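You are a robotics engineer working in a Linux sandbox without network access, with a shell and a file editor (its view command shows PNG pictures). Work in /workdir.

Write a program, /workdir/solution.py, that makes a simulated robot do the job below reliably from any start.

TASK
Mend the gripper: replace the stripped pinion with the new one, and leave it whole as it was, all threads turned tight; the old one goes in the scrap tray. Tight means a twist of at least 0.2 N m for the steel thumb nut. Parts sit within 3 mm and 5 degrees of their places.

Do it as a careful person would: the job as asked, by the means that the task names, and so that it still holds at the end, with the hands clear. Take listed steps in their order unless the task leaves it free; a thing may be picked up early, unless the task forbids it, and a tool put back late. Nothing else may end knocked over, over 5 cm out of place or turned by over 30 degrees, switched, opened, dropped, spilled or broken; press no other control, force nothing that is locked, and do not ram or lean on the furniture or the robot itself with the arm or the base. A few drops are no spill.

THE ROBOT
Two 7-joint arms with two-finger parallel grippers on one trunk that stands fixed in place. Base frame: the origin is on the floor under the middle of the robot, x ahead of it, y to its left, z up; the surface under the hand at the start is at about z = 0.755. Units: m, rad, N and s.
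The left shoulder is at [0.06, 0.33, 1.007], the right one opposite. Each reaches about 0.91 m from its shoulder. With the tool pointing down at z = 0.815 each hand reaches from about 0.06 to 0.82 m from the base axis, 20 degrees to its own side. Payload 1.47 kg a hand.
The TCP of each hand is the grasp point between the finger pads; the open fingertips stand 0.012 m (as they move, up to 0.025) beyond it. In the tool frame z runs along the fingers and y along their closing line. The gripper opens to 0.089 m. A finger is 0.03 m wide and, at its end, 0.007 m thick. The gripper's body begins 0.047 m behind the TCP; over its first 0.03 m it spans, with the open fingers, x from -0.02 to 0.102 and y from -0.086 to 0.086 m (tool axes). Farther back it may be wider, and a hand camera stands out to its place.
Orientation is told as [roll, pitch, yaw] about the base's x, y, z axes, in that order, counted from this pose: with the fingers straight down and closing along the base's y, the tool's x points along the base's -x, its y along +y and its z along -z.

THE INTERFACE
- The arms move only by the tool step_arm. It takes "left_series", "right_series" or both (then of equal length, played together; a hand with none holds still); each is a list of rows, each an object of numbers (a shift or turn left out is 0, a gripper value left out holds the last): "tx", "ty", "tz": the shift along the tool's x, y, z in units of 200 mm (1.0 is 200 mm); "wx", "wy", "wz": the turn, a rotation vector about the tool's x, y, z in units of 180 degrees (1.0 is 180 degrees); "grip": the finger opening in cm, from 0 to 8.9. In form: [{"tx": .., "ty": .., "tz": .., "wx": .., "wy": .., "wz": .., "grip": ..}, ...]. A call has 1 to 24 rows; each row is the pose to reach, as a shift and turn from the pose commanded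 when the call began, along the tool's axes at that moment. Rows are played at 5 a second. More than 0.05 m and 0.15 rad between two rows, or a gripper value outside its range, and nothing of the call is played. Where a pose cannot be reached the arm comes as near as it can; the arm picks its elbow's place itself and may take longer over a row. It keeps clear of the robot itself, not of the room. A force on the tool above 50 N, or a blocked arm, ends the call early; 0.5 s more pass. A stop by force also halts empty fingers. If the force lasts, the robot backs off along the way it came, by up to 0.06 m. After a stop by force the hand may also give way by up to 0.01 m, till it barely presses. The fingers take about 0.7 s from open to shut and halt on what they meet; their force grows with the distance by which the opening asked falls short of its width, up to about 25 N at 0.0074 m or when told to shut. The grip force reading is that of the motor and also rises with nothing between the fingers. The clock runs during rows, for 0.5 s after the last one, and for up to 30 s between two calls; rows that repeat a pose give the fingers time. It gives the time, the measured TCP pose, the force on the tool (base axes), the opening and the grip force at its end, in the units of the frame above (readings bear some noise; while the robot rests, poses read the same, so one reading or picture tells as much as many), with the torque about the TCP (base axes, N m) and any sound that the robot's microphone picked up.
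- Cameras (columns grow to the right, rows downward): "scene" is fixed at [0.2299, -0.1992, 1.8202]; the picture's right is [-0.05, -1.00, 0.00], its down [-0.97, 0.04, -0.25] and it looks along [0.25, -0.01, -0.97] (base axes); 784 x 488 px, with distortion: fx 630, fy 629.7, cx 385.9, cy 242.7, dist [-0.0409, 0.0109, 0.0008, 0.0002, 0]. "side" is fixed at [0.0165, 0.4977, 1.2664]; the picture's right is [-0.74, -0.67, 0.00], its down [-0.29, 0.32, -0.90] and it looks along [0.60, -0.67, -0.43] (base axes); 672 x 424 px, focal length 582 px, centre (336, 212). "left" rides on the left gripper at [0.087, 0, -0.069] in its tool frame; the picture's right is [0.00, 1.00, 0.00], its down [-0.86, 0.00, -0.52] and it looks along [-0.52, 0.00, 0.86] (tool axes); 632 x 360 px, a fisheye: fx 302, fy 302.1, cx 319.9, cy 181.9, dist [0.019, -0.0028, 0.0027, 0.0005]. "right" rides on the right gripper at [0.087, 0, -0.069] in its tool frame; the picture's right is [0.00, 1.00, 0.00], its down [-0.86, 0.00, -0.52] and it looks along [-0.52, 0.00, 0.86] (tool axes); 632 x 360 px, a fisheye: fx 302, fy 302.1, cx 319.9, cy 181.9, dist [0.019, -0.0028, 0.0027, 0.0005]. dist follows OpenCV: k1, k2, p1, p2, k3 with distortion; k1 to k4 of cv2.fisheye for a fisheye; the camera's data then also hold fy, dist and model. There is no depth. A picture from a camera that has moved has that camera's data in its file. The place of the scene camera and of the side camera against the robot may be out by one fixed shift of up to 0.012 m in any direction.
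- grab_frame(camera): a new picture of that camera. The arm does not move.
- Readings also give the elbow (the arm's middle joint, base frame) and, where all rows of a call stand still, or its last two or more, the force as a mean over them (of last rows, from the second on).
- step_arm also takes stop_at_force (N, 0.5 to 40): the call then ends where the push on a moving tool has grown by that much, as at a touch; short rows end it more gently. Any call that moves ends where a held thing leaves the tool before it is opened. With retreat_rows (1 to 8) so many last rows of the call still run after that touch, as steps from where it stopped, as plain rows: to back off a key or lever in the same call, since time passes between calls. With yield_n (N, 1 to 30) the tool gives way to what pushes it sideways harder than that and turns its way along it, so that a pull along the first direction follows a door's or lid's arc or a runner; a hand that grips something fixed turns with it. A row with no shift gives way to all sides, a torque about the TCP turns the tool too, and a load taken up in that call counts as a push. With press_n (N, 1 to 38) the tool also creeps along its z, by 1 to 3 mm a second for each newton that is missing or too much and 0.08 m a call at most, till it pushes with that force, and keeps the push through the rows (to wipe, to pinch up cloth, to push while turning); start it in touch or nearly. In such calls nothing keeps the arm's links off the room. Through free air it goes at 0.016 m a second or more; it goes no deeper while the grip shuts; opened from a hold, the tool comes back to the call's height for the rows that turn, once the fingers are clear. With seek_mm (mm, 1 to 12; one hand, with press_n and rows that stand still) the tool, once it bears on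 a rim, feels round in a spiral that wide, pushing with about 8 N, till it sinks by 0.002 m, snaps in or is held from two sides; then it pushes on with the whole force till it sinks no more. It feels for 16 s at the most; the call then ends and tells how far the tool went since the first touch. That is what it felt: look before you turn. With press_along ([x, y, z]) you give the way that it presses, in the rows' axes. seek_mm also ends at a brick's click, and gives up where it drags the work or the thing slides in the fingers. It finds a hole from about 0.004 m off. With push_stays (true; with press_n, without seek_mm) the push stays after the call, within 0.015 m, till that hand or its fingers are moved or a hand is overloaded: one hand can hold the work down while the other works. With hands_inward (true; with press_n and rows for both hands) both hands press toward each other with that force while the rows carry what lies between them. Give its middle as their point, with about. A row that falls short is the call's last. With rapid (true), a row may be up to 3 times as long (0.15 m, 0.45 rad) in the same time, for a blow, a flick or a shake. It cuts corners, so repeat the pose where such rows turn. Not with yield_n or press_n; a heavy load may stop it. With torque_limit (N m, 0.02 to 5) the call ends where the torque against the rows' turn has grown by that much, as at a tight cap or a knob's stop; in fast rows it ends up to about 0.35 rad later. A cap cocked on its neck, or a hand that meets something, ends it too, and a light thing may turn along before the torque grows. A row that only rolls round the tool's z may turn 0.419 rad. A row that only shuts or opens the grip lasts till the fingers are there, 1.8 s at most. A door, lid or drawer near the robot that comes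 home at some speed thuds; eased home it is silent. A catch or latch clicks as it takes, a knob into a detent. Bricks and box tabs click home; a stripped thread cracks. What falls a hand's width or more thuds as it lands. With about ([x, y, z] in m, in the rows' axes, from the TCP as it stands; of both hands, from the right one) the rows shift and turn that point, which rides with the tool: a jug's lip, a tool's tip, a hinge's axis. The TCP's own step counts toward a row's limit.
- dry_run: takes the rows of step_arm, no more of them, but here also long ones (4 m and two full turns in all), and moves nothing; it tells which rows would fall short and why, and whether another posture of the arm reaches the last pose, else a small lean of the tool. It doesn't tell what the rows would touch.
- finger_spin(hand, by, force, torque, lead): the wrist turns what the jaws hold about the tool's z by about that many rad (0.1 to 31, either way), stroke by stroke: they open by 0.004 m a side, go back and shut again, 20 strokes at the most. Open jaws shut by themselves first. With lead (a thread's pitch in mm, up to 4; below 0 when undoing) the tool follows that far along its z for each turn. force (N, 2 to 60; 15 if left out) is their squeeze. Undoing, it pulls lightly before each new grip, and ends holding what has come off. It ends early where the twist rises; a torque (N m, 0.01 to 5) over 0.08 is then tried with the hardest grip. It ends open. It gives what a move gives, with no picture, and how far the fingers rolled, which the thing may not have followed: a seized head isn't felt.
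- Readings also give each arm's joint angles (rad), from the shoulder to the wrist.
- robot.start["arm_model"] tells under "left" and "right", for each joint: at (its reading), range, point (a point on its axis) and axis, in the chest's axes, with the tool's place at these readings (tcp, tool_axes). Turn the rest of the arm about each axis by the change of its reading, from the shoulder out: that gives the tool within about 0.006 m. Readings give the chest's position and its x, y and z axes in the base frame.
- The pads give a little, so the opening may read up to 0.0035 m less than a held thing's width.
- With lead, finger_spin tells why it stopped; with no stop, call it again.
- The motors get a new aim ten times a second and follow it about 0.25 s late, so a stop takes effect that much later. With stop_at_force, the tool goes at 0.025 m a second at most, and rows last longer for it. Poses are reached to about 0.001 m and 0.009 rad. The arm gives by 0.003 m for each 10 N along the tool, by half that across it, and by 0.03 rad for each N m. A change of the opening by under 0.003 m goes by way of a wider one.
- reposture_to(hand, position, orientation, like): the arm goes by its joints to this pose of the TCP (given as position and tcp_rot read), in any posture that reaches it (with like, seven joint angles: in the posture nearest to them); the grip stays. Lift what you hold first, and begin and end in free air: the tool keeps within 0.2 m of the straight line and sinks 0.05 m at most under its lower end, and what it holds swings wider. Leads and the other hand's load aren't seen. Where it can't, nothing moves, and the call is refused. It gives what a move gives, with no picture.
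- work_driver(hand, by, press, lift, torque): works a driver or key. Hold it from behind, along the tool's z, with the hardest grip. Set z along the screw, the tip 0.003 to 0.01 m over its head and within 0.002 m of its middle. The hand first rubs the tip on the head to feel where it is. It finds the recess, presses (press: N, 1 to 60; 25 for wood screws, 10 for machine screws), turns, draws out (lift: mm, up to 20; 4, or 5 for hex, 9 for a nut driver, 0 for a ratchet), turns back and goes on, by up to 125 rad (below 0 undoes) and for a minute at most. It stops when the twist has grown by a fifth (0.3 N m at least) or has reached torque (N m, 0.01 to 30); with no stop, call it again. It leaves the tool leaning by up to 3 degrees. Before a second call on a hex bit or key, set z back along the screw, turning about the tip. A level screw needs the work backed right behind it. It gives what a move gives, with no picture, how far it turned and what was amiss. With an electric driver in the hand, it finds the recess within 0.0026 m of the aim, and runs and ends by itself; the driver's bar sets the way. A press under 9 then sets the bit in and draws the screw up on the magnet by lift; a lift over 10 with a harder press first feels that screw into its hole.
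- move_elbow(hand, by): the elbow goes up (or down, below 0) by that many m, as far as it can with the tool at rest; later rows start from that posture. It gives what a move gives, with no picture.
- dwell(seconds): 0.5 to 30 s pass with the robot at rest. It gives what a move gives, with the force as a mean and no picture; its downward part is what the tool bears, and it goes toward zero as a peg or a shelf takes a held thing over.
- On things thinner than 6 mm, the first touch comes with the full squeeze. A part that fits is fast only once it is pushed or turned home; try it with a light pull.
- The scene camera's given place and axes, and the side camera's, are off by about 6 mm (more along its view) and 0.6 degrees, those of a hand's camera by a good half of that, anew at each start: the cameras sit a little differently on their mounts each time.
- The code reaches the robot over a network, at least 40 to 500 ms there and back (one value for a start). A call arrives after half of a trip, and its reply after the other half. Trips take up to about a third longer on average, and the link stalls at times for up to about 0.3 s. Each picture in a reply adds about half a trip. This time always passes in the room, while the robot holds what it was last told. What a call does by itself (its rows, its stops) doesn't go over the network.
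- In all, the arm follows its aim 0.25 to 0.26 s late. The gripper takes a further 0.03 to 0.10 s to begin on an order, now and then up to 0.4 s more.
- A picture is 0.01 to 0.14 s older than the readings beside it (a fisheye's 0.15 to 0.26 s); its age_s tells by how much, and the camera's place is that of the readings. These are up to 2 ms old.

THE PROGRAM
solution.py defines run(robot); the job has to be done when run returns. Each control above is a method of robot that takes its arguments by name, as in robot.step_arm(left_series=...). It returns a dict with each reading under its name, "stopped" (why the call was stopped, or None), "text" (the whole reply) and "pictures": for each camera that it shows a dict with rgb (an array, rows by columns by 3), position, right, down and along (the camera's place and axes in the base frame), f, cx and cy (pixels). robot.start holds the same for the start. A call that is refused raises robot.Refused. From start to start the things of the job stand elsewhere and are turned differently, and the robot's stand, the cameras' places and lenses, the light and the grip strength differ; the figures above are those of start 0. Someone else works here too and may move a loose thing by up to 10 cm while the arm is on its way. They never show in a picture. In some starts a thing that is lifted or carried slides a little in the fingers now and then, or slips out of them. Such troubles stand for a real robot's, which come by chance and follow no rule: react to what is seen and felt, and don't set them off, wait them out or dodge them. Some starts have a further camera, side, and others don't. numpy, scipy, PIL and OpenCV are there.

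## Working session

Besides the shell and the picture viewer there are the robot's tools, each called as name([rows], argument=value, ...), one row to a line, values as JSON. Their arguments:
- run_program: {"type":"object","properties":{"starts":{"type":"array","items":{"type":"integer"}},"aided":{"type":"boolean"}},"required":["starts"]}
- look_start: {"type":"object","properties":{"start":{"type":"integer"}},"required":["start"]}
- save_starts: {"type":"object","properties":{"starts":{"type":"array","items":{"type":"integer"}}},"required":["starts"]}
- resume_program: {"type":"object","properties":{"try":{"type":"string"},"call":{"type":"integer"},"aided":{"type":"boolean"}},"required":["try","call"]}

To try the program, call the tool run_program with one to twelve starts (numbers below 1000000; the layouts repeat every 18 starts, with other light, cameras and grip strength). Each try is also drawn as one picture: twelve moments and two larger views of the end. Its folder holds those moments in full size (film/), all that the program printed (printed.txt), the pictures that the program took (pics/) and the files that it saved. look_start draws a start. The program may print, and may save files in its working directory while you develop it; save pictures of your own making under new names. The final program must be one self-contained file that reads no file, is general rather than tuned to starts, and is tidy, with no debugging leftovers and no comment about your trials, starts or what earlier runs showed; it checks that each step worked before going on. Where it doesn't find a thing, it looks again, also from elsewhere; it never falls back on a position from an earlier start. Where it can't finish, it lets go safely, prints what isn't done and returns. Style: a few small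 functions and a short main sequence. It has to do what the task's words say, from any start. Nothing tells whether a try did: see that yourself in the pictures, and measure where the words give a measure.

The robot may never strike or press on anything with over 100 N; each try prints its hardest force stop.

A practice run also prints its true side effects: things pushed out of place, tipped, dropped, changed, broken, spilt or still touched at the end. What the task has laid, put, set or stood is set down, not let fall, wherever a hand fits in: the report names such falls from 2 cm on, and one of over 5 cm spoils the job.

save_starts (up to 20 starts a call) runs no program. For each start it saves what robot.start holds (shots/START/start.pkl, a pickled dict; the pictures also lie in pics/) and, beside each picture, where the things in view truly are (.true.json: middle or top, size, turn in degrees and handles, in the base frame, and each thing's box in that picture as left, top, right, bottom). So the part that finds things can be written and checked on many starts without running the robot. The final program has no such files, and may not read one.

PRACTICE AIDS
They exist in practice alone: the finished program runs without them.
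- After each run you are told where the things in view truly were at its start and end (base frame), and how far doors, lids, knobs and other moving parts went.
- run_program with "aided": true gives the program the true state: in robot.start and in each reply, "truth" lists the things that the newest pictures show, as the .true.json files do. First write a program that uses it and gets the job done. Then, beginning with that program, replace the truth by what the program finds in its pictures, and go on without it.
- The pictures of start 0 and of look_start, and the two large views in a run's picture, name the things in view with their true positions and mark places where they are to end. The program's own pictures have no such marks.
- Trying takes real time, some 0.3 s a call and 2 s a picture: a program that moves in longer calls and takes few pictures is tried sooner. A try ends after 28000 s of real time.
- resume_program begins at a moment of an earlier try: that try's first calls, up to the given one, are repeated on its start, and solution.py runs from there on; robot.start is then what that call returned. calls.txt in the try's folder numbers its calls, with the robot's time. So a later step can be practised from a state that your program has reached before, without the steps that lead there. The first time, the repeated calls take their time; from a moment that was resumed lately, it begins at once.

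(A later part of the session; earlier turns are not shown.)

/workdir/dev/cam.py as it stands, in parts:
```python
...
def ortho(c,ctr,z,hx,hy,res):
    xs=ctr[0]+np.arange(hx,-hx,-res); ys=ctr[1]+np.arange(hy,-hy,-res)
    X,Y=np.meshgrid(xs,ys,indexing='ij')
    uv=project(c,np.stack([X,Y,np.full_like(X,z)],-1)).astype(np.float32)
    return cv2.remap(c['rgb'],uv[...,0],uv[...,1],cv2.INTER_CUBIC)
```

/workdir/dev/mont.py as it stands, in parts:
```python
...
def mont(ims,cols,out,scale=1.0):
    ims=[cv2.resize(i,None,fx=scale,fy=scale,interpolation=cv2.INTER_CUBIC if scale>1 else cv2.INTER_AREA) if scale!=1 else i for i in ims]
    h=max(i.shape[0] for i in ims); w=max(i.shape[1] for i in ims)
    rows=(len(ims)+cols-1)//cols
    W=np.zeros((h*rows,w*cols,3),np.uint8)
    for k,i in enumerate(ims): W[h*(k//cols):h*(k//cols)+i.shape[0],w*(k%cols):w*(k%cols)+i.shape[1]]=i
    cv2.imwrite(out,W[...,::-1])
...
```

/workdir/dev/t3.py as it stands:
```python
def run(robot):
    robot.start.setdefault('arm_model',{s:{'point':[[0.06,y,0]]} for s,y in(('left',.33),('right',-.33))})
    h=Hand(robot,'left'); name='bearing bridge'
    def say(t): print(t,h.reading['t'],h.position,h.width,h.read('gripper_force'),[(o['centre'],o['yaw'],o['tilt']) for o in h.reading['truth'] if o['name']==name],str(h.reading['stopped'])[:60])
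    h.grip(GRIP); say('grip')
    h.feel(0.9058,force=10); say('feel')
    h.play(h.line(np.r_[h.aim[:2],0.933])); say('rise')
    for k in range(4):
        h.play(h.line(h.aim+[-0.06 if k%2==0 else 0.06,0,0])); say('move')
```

resume_program(try="017_start46", call=140, aided=true)

```text
start 46: the program ran to its end; ended at 263 s after 7 calls; force stops 0; side effects: gr bridge is still touched; picture: runs/021_start46/film.png
truly, at the start (base frame, m): pinion middle [0.445, -0.241, 0.767], turned -167.0 degrees; bearing bridge middle [0.62, 0.03, 0.857], turned -90.0 degrees; steel thumb nut middle [0.62, 0.082, 0.869], turned -90.0 degrees; steel thumb nut middle [0.62, -0.022, 0.869], turned -90.0 degrees; stripped pinion middle [0.62, 0.03, 0.827], turned -90.0 degrees; scrap top [0.604, 0.166, 0.764], turned -11.0 degrees; scrap tray middle [0.604, 0.167, 0.773], turned -11.0 degrees; gripper leaflet middle [0.78, -0.288, 0.888], turned -89.0 degrees
truly, at the end (base frame, m): pinion middle [0.445, -0.241, 0.767], turned -167.0 degrees; bronze sleeve middle [0.62, 0.03, 0.845], turned -90.0 degrees; bearing bridge middle [0.619, 0.03, 0.91], turned -90.0 degrees; steel thumb nut middle [0.46, 0.139, 0.762], turned -84.0 degrees; steel thumb nut middle [0.46, 0.229, 0.762], turned -129.0 degrees; stripped pinion middle [0.62, 0.03, 0.827], turned -90.0 degrees; scrap top [0.604, 0.166, 0.764], turned -11.0 degrees; scrap tray middle [0.604, 0.167, 0.773], turned -11.0 degrees; gripper leaflet middle [0.78, -0.288, 0.888], turned -89.0 degrees
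grip 254.7 [0.6205 0.0309 0.8804] 0.0281 27.8 [([0.62, 0.03, 0.858], -90.0, 1)] None
feel 256.9 [0.6194 0.0303 0.9057] 0.0281 28.4 [([0.619, 0.03, 0.883], -90.0, 1)] None
rise 257.9 [0.6191 0.0321 0.934 ] 0.0281 27.9 [([0.619, 0.032, 0.911], -90.0, 1)] None
move 259.0 [0.5593 0.0299 0.9328] 0.0281 28.2 [([0.559, 0.029, 0.91], -90.0, 1)] None
move 260.2 [0.6183 0.0312 0.9312] 0.0281 27.6 [([0.618, 0.031, 0.908], -90.0, 1)] None
move 261.4 [0.5589 0.0306 0.933 ] 0.0281 28.3 [([0.559, 0.03, 0.91], -90.0, 1)] None
move 262.6 [0.6184 0.0307 0.9321] 0.0281 28.3 [([0.618, 0.03, 0.909], -90.0, 1)] None
```

```bash
cd /workdir && (cat dev/m.py; echo "GRIP=0.0248"; cat dev/t3.py) > solution.py
```

```text
(no output)
```

resume_program(try="017_start46", call=140, aided=true)

```text
start 46: the program ran to its end; ended at 264 s after 7 calls; force stops 0; side effects: gr bridge is still touched; picture: runs/022_start46/film.png
truly, at the start (base frame, m): pinion middle [0.445, -0.241, 0.767], turned -167.0 degrees; bearing bridge middle [0.62, 0.03, 0.857], turned -90.0 degrees; steel thumb nut middle [0.62, 0.082, 0.869], turned -90.0 degrees; steel thumb nut middle [0.62, -0.022, 0.869], turned -90.0 degrees; stripped pinion middle [0.62, 0.03, 0.827], turned -90.0 degrees; scrap top [0.604, 0.166, 0.764], turned -11.0 degrees; scrap tray middle [0.604, 0.167, 0.773], turned -11.0 degrees; gripper leaflet middle [0.78, -0.288, 0.888], turned -89.0 degrees
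truly, at the end (base frame, m): pinion middle [0.445, -0.241, 0.767], turned -167.0 degrees; bronze sleeve middle [0.62, 0.03, 0.845], turned -90.0 degrees; bearing bridge middle [0.619, 0.03, 0.91], turned -90.0 degrees; steel thumb nut middle [0.46, 0.139, 0.762], turned -84.0 degrees; steel thumb nut middle [0.46, 0.229, 0.762], turned -129.0 degrees; stripped pinion middle [0.62, 0.03, 0.827], turned -90.0 degrees; scrap top [0.604, 0.166, 0.764], turned -11.0 degrees; scrap tray middle [0.604, 0.167, 0.773], turned -11.0 degrees; gripper leaflet middle [0.78, -0.288, 0.888], turned -89.0 degrees
grip 254.7 [0.6205 0.0308 0.8804] 0.0281 11.1 [([0.62, 0.03, 0.858], -90.0, 1)] None
feel 256.9 [0.6195 0.0301 0.906 ] 0.0281 11.7 [([0.62, 0.03, 0.883], -90.0, 1)] None
rise 257.8 [0.619  0.0318 0.9337] 0.0281 11.1 [([0.619, 0.031, 0.911], -90.0, 1)] None
move 259.2 [0.5589 0.0301 0.9322] 0.0281 11.2 [([0.559, 0.03, 0.91], -90.0, 1)] None
move 260.4 [0.619  0.0304 0.9312] 0.0281 11.0 [([0.619, 0.03, 0.908], -90.0, 1)] None
move 262.3 [0.5597 0.0303 0.9334] 0.0281 11.3 [([0.56, 0.03, 0.911], -90.0, 1)] None
move 263.5 [0.619  0.0307 0.9326] 0.0281 11.1 [([0.619, 0.03, 0.91], -90.0, 1)] None
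```

```bash
cd /workdir && (cat dev/m.py; echo "GRIP=0.0225"; cat dev/t3.py) > solution.py
```

```text
(no output)
```

resume_program(try="017_start46", call=140, aided=true)

```text
start 46: the program ran to its end; ended at 263 s after 7 calls; force stops 0; side effects: gr bridge is still touched; picture: runs/023_start46/film.png
truly, at the start (base frame, m): pinion middle [0.445, -0.241, 0.767], turned -167.0 degrees; bearing bridge middle [0.62, 0.03, 0.857], turned -90.0 degrees; steel thumb nut middle [0.62, 0.082, 0.869], turned -90.0 degrees; steel thumb nut middle [0.62, -0.022, 0.869], turned -90.0 degrees; stripped pinion middle [0.62, 0.03, 0.827], turned -90.0 degrees; scrap top [0.604, 0.166, 0.764], turned -11.0 degrees; scrap tray middle [0.604, 0.167, 0.773], turned -11.0 degrees; gripper leaflet middle [0.78, -0.288, 0.888], turned -89.0 degrees
truly, at the end (base frame, m): pinion middle [0.445, -0.241, 0.767], turned -167.0 degrees; bronze sleeve middle [0.62, 0.03, 0.845], turned -90.0 degrees; bearing bridge middle [0.619, 0.03, 0.91], turned -90.0 degrees; steel thumb nut middle [0.46, 0.139, 0.762], turned -84.0 degrees; steel thumb nut middle [0.46, 0.229, 0.762], turned -129.0 degrees; stripped pinion middle [0.62, 0.03, 0.827], turned -90.0 degrees; scrap top [0.604, 0.166, 0.764], turned -11.0 degrees; scrap tray middle [0.604, 0.167, 0.773], turned -11.0 degrees; gripper leaflet middle [0.78, -0.288, 0.888], turned -89.0 degrees
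grip 254.7 [0.6205 0.0309 0.8804] 0.0281 22.1 [([0.62, 0.03, 0.858], -90.0, 1)] None
feel 256.9 [0.6195 0.0302 0.9058] 0.0281 22.7 [([0.62, 0.03, 0.883], -90.0, 1)] None
rise 257.9 [0.6189 0.032  0.9331] 0.0281 22.1 [([0.619, 0.032, 0.91], -90.0, 1)] None
move 259.0 [0.559  0.0301 0.933 ] 0.0281 22.2 [([0.559, 0.03, 0.91], -90.0, 1)] None
move 260.2 [0.6184 0.0307 0.9308] 0.0281 22.0 [([0.618, 0.03, 0.908], -90.0, 1)] None
move 261.5 [0.5595 0.0305 0.9322] 0.0281 22.3 [([0.559, 0.03, 0.909], -90.0, 1)] None
move 262.9 [0.619  0.0301 0.9324] 0.0281 22.1 [([0.619, 0.03, 0.91], -90.0, 1)] None
```

```bash
cd /workdir && (cat dev/m.py; echo "GRIP=0.0200"; cat dev/t3.py) > solution.py
```

```text
(no output)
```

resume_program(try="017_start46", call=140, aided=true)

```text
start 46: the program ran to its end; ended at 263 s after 7 calls; force stops 0; side effects: gr bridge is still touched; picture: runs/024_start46/film.png
truly, at the start (base frame, m): pinion middle [0.445, -0.241, 0.767], turned -167.0 degrees; bearing bridge middle [0.62, 0.03, 0.857], turned -90.0 degrees; steel thumb nut middle [0.62, 0.082, 0.869], turned -90.0 degrees; steel thumb nut middle [0.62, -0.022, 0.869], turned -90.0 degrees; stripped pinion middle [0.62, 0.03, 0.827], turned -90.0 degrees; scrap top [0.604, 0.166, 0.764], turned -11.0 degrees; scrap tray middle [0.604, 0.167, 0.773], turned -11.0 degrees; gripper leaflet middle [0.78, -0.288, 0.888], turned -89.0 degrees
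truly, at the end (base frame, m): pinion middle [0.445, -0.241, 0.767], turned -167.0 degrees; bronze sleeve middle [0.62, 0.03, 0.845], turned -90.0 degrees; bearing bridge middle [0.619, 0.03, 0.909], turned -90.0 degrees; steel thumb nut middle [0.46, 0.139, 0.762], turned -84.0 degrees; steel thumb nut middle [0.46, 0.229, 0.762], turned -129.0 degrees; stripped pinion middle [0.62, 0.03, 0.827], turned -90.0 degrees; scrap top [0.604, 0.166, 0.764], turned -11.0 degrees; scrap tray middle [0.604, 0.167, 0.773], turned -11.0 degrees; gripper leaflet middle [0.78, -0.288, 0.888], turned -89.0 degrees
grip 255.2 [0.6205 0.0309 0.8804] 0.0281 27.7 [([0.62, 0.03, 0.858], -90.0, 1)] None
feel 257.4 [0.6189 0.03   0.9055] 0.0281 28.3 [([0.619, 0.03, 0.883], -90.0, 1)] None
rise 258.3 [0.6186 0.0322 0.9339] 0.0281 27.8 [([0.619, 0.032, 0.911], -90.0, 1)] None
move 259.5 [0.5586 0.0299 0.9328] 0.0281 27.8 [([0.559, 0.029, 0.91], -90.0, 1)] None
move 260.7 [0.6183 0.0309 0.9312] 0.0281 27.5 [([0.618, 0.03, 0.909], -90.0, 1)] None
move 261.9 [0.5589 0.0303 0.9328] 0.0281 27.6 [([0.559, 0.03, 0.91], -90.0, 1)] None
move 263.1 [0.6189 0.0304 0.9317] 0.0281 28.3 [([0.619, 0.03, 0.909], -90.0, 1)] None
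```

```bash
cd /workdir
cat > dev/data.py <<'EOF'
import pickle,glob,numpy as np
def runs(pat=('016_start36','017_*')):
    out={}
    for p in pat:
        for d in sorted(glob.glob('/workdir/runs/'+p)):
            try: out[d.split('/')[-1]]=pickle.load(open(d+'/log.pkl','rb'))[0]
            except FileNotFoundError: pass
    return out
H={'steel thumb nut':.014,'bearing bridge':.009,'bronze sleeve':.013,'pinion':.024,'stripped pinion':.024}
EOF
python3 - <<'EOF'
import sys; sys.path.insert(0,'dev')
from data import *; from cam import *; from mont import mont
R=runs()
def sheet(rows,out,half=0.028,res=0.0005):
    ims=[]
    for name,tag,k in rows:
        for r,L in R.items():
            c=[l for l in L if l['tag']==tag and l.get('part')==name and 'true' in l]
            if len(c)>abs(k)-(k<0):
                l=c[k]; p=np.array(l['true']['centre']); ims.append(ortho(l,p,p[2]+H[name]/2,half,half,res))
            else: ims.append(np.zeros((int(2*half/res),)*2+(3,),np.uint8))
    mont(ims,len(R),out)
N='steel thumb nut'
sheet([(N,'seat',0),(N,'seat',1),(N,'high',0),(N,'high',1),(N,'near',0),(N,'near',1),(N,'held',0),(N,'held',1),(N,'held',-1),(N,'fitted',0)],'view/a.png')
P='pinion';S='bronze sleeve';O='stripped pinion'
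sheet([(P,'high',0),(P,'near',0),(P,'held',0),(P,'held',-1),(P,'fitted',0),(S,'seat',0),(S,'high',0),(S,'near',0),(S,'held',0),(S,'fitted',0),(O,'seat',0),(O,'scrapped',0)],'view/b.png')
EOF
```

```text
(no output)
```

View /workdir/view/a.png

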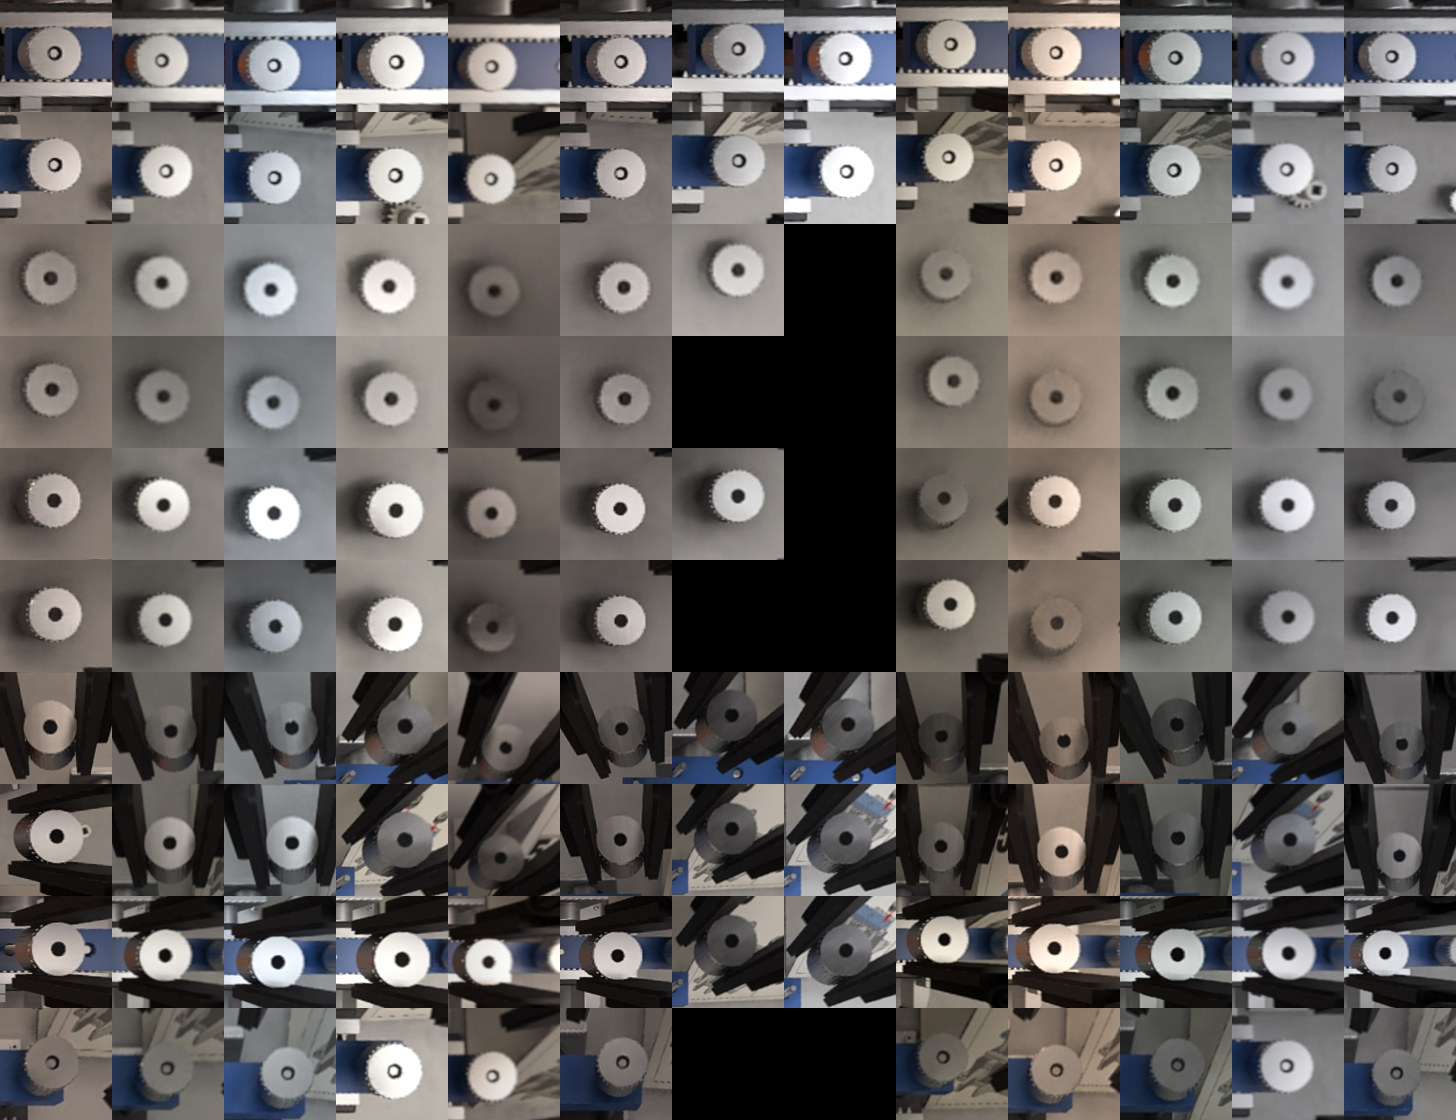

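View /workdir/view/b.png

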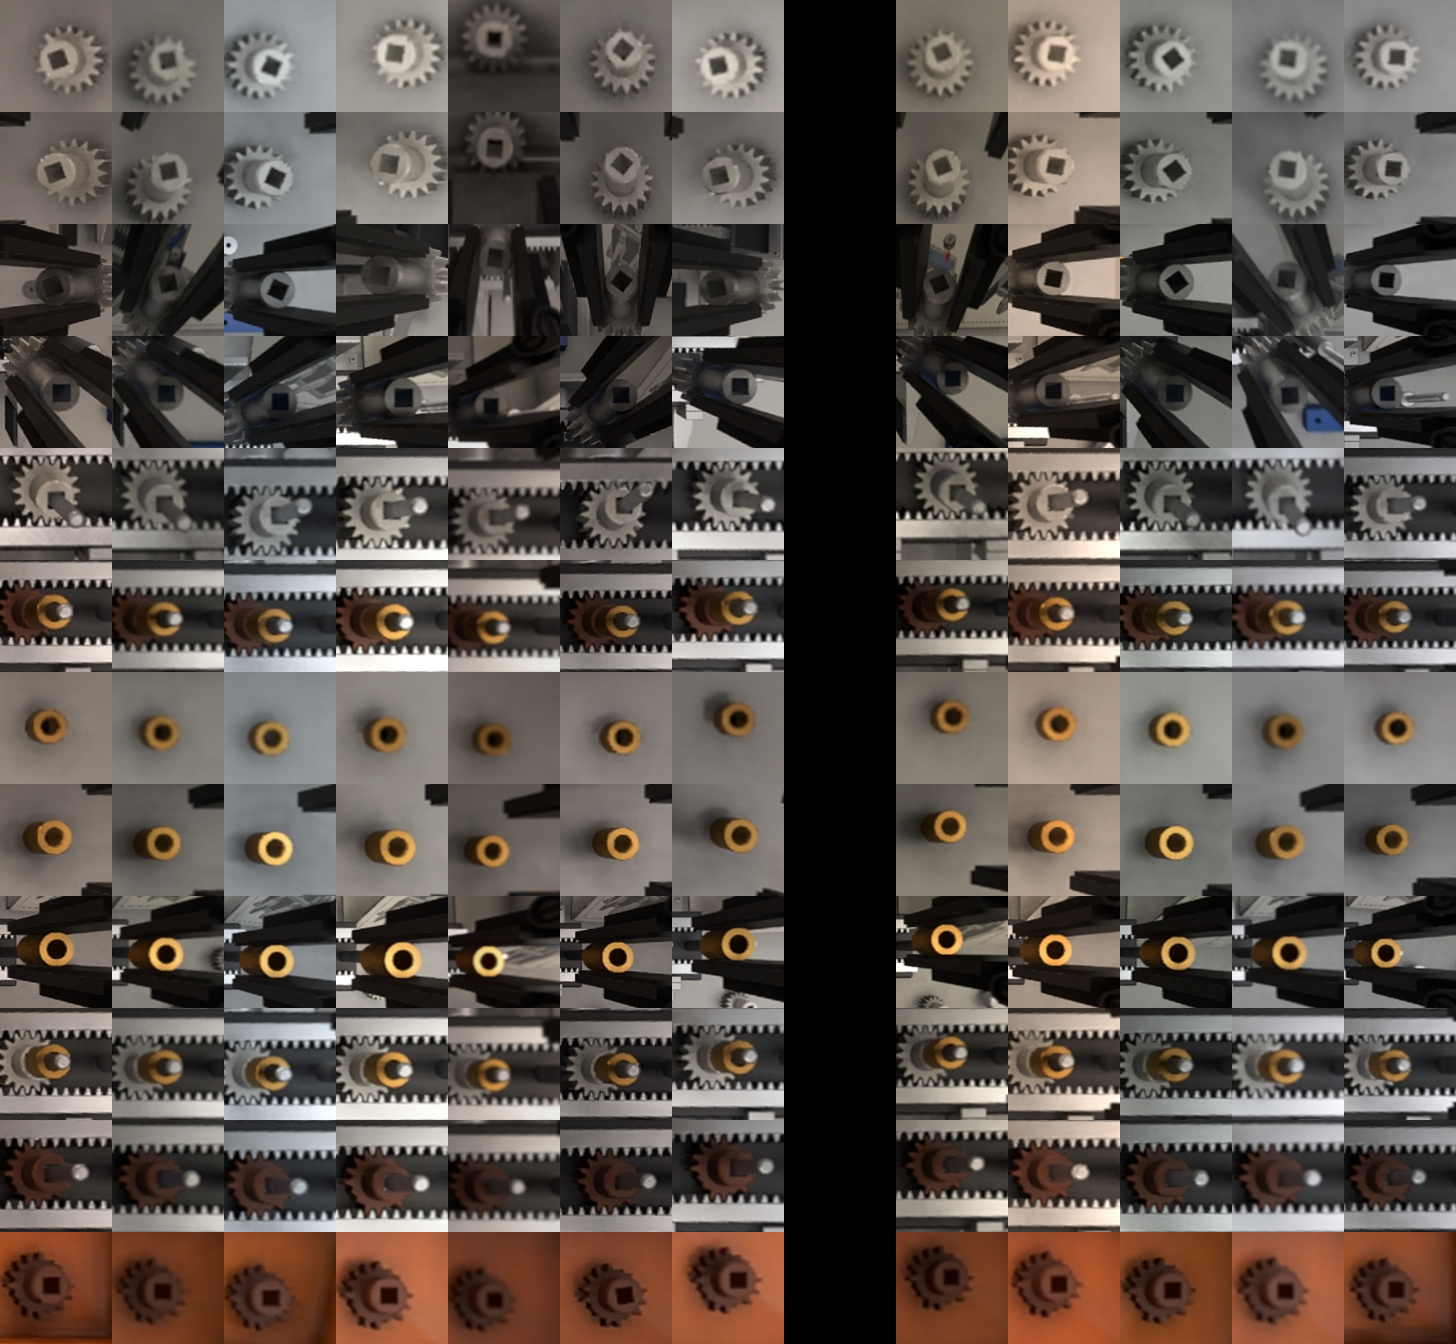

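```bash
cd /workdir && python3 - <<'EOF'
import sys; sys.path.insert(0,'dev')
from data import *; from cam import *; from mont import mont
R=runs(); keys=list(R)[:7]
ims=[]
name='bearing bridge'
for tag,k in [('seat',0),('high',0),('near',0),('held',0),('held',-1),('fitted',0)]:
    for r in keys[:5]:
        c=[l for l in R[r] if l['tag']==tag and l.get('part')==name and 'true' in l]
        l=c[k]; p=np.array(l['true']['centre']); ims.append(ortho(l,p,p[2]+H[name]/2,0.025,0.08,0.0005))
for k in range(7):
    for r in keys[:5]:
        l=[l for l in R[r] if l['tag'] in('survey','cal')][k]
        p=np.array([l for l in R[r] if l['tag']=='seat' and l['part']==name][0]['true']['centre'])
        ims.append(ortho(l,p,0.876,0.025,0.08,0.0005))
mont(ims,5,'view/a.png')
ims=[]
for r in [keys[1],keys[4],keys[7]]:
    p=np.array([l for l in R[r] if l['tag']=='seat' and l['part']==name][0]['true']['centre'])
    for l in [l for l in R[r] if l['tag']=='survey']:
        ims.append(ortho(l,p+[0,-0.05,0],0.755,0.33,0.55,0.002))
mont(ims,3,'view/b.png')
EOF
```

```text
Traceback (most recent call last):
  File "<stdin>", line 17, in <module>
IndexError: list index out of range
```

View /workdir/view/a.png

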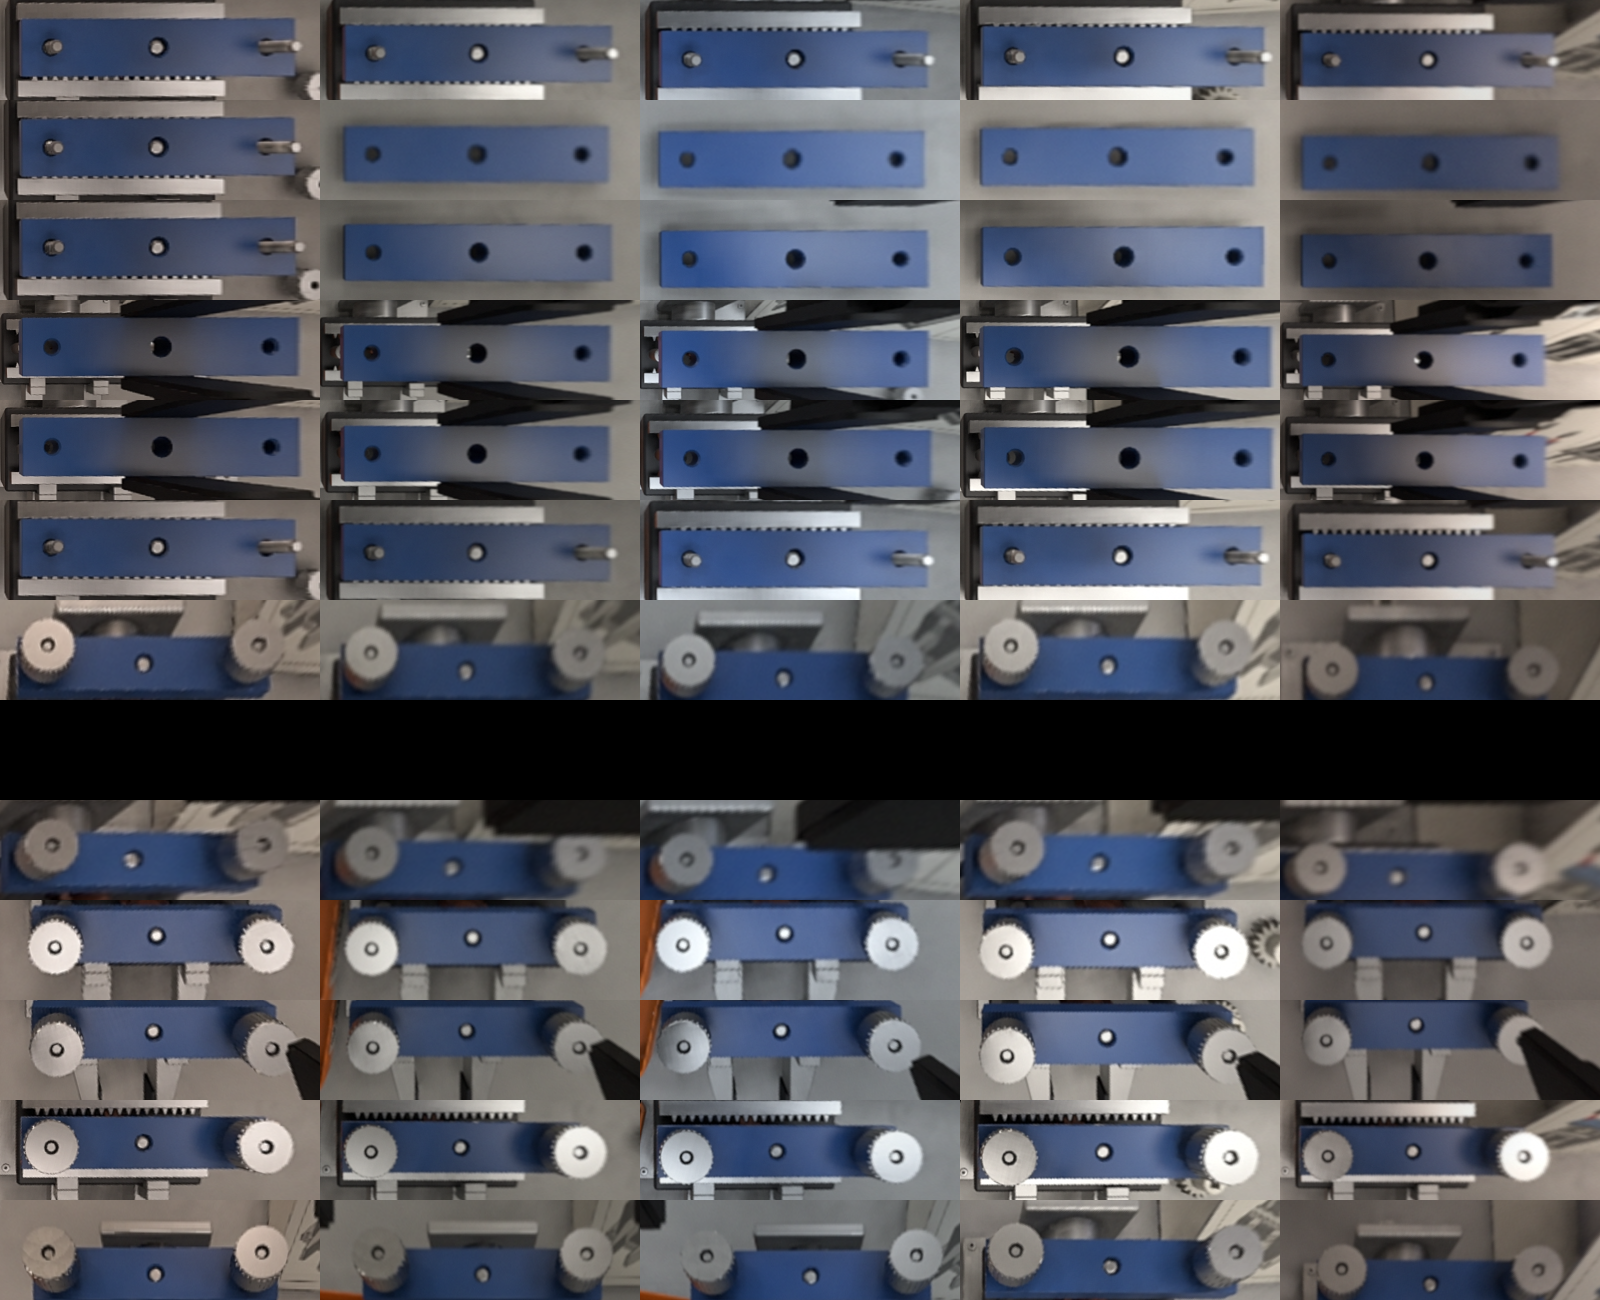

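View /workdir/view/b.png

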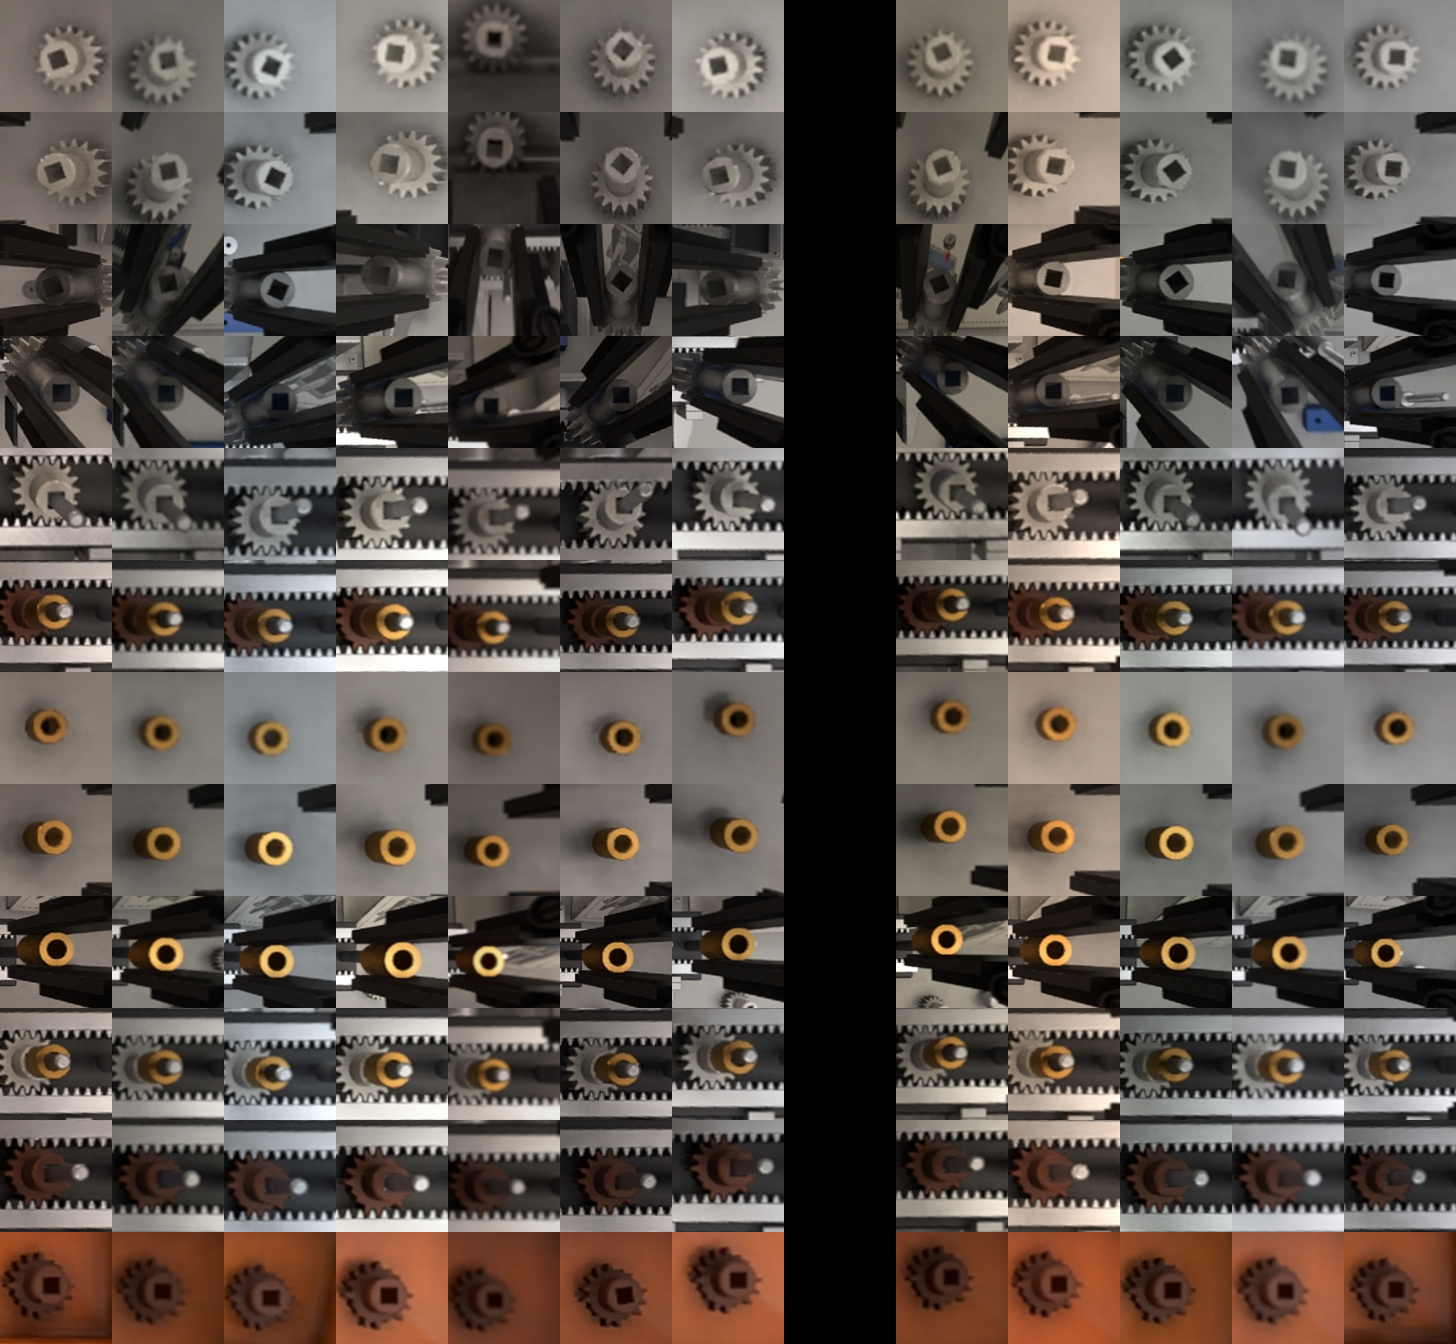

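```bash
cd /workdir && python3 - <<'EOF'
import sys; sys.path.insert(0,'dev')
from data import *; from cam import *; from mont import mont
R=runs(); keys=list(R); name='bearing bridge'
ims=[]
for r in [keys[1],keys[4],keys[7]]:
    p=np.array([l for l in R[r] if l['tag']=='seat' and l['part']==name][0]['true']['centre'])
    for l in [l for l in R[r] if l['tag']=='survey']:
        ims.append(ortho(l,p+[0,-0.05,0],0.755,0.33,0.55,0.002))
mont(ims,3,'view/b.png')
ims=[l['rgb'] for r in keys for l in R[r] if l['tag']=='scene']
mont(ims,4,'view/a.png',0.5)
EOF
```

```text
(no output)
```

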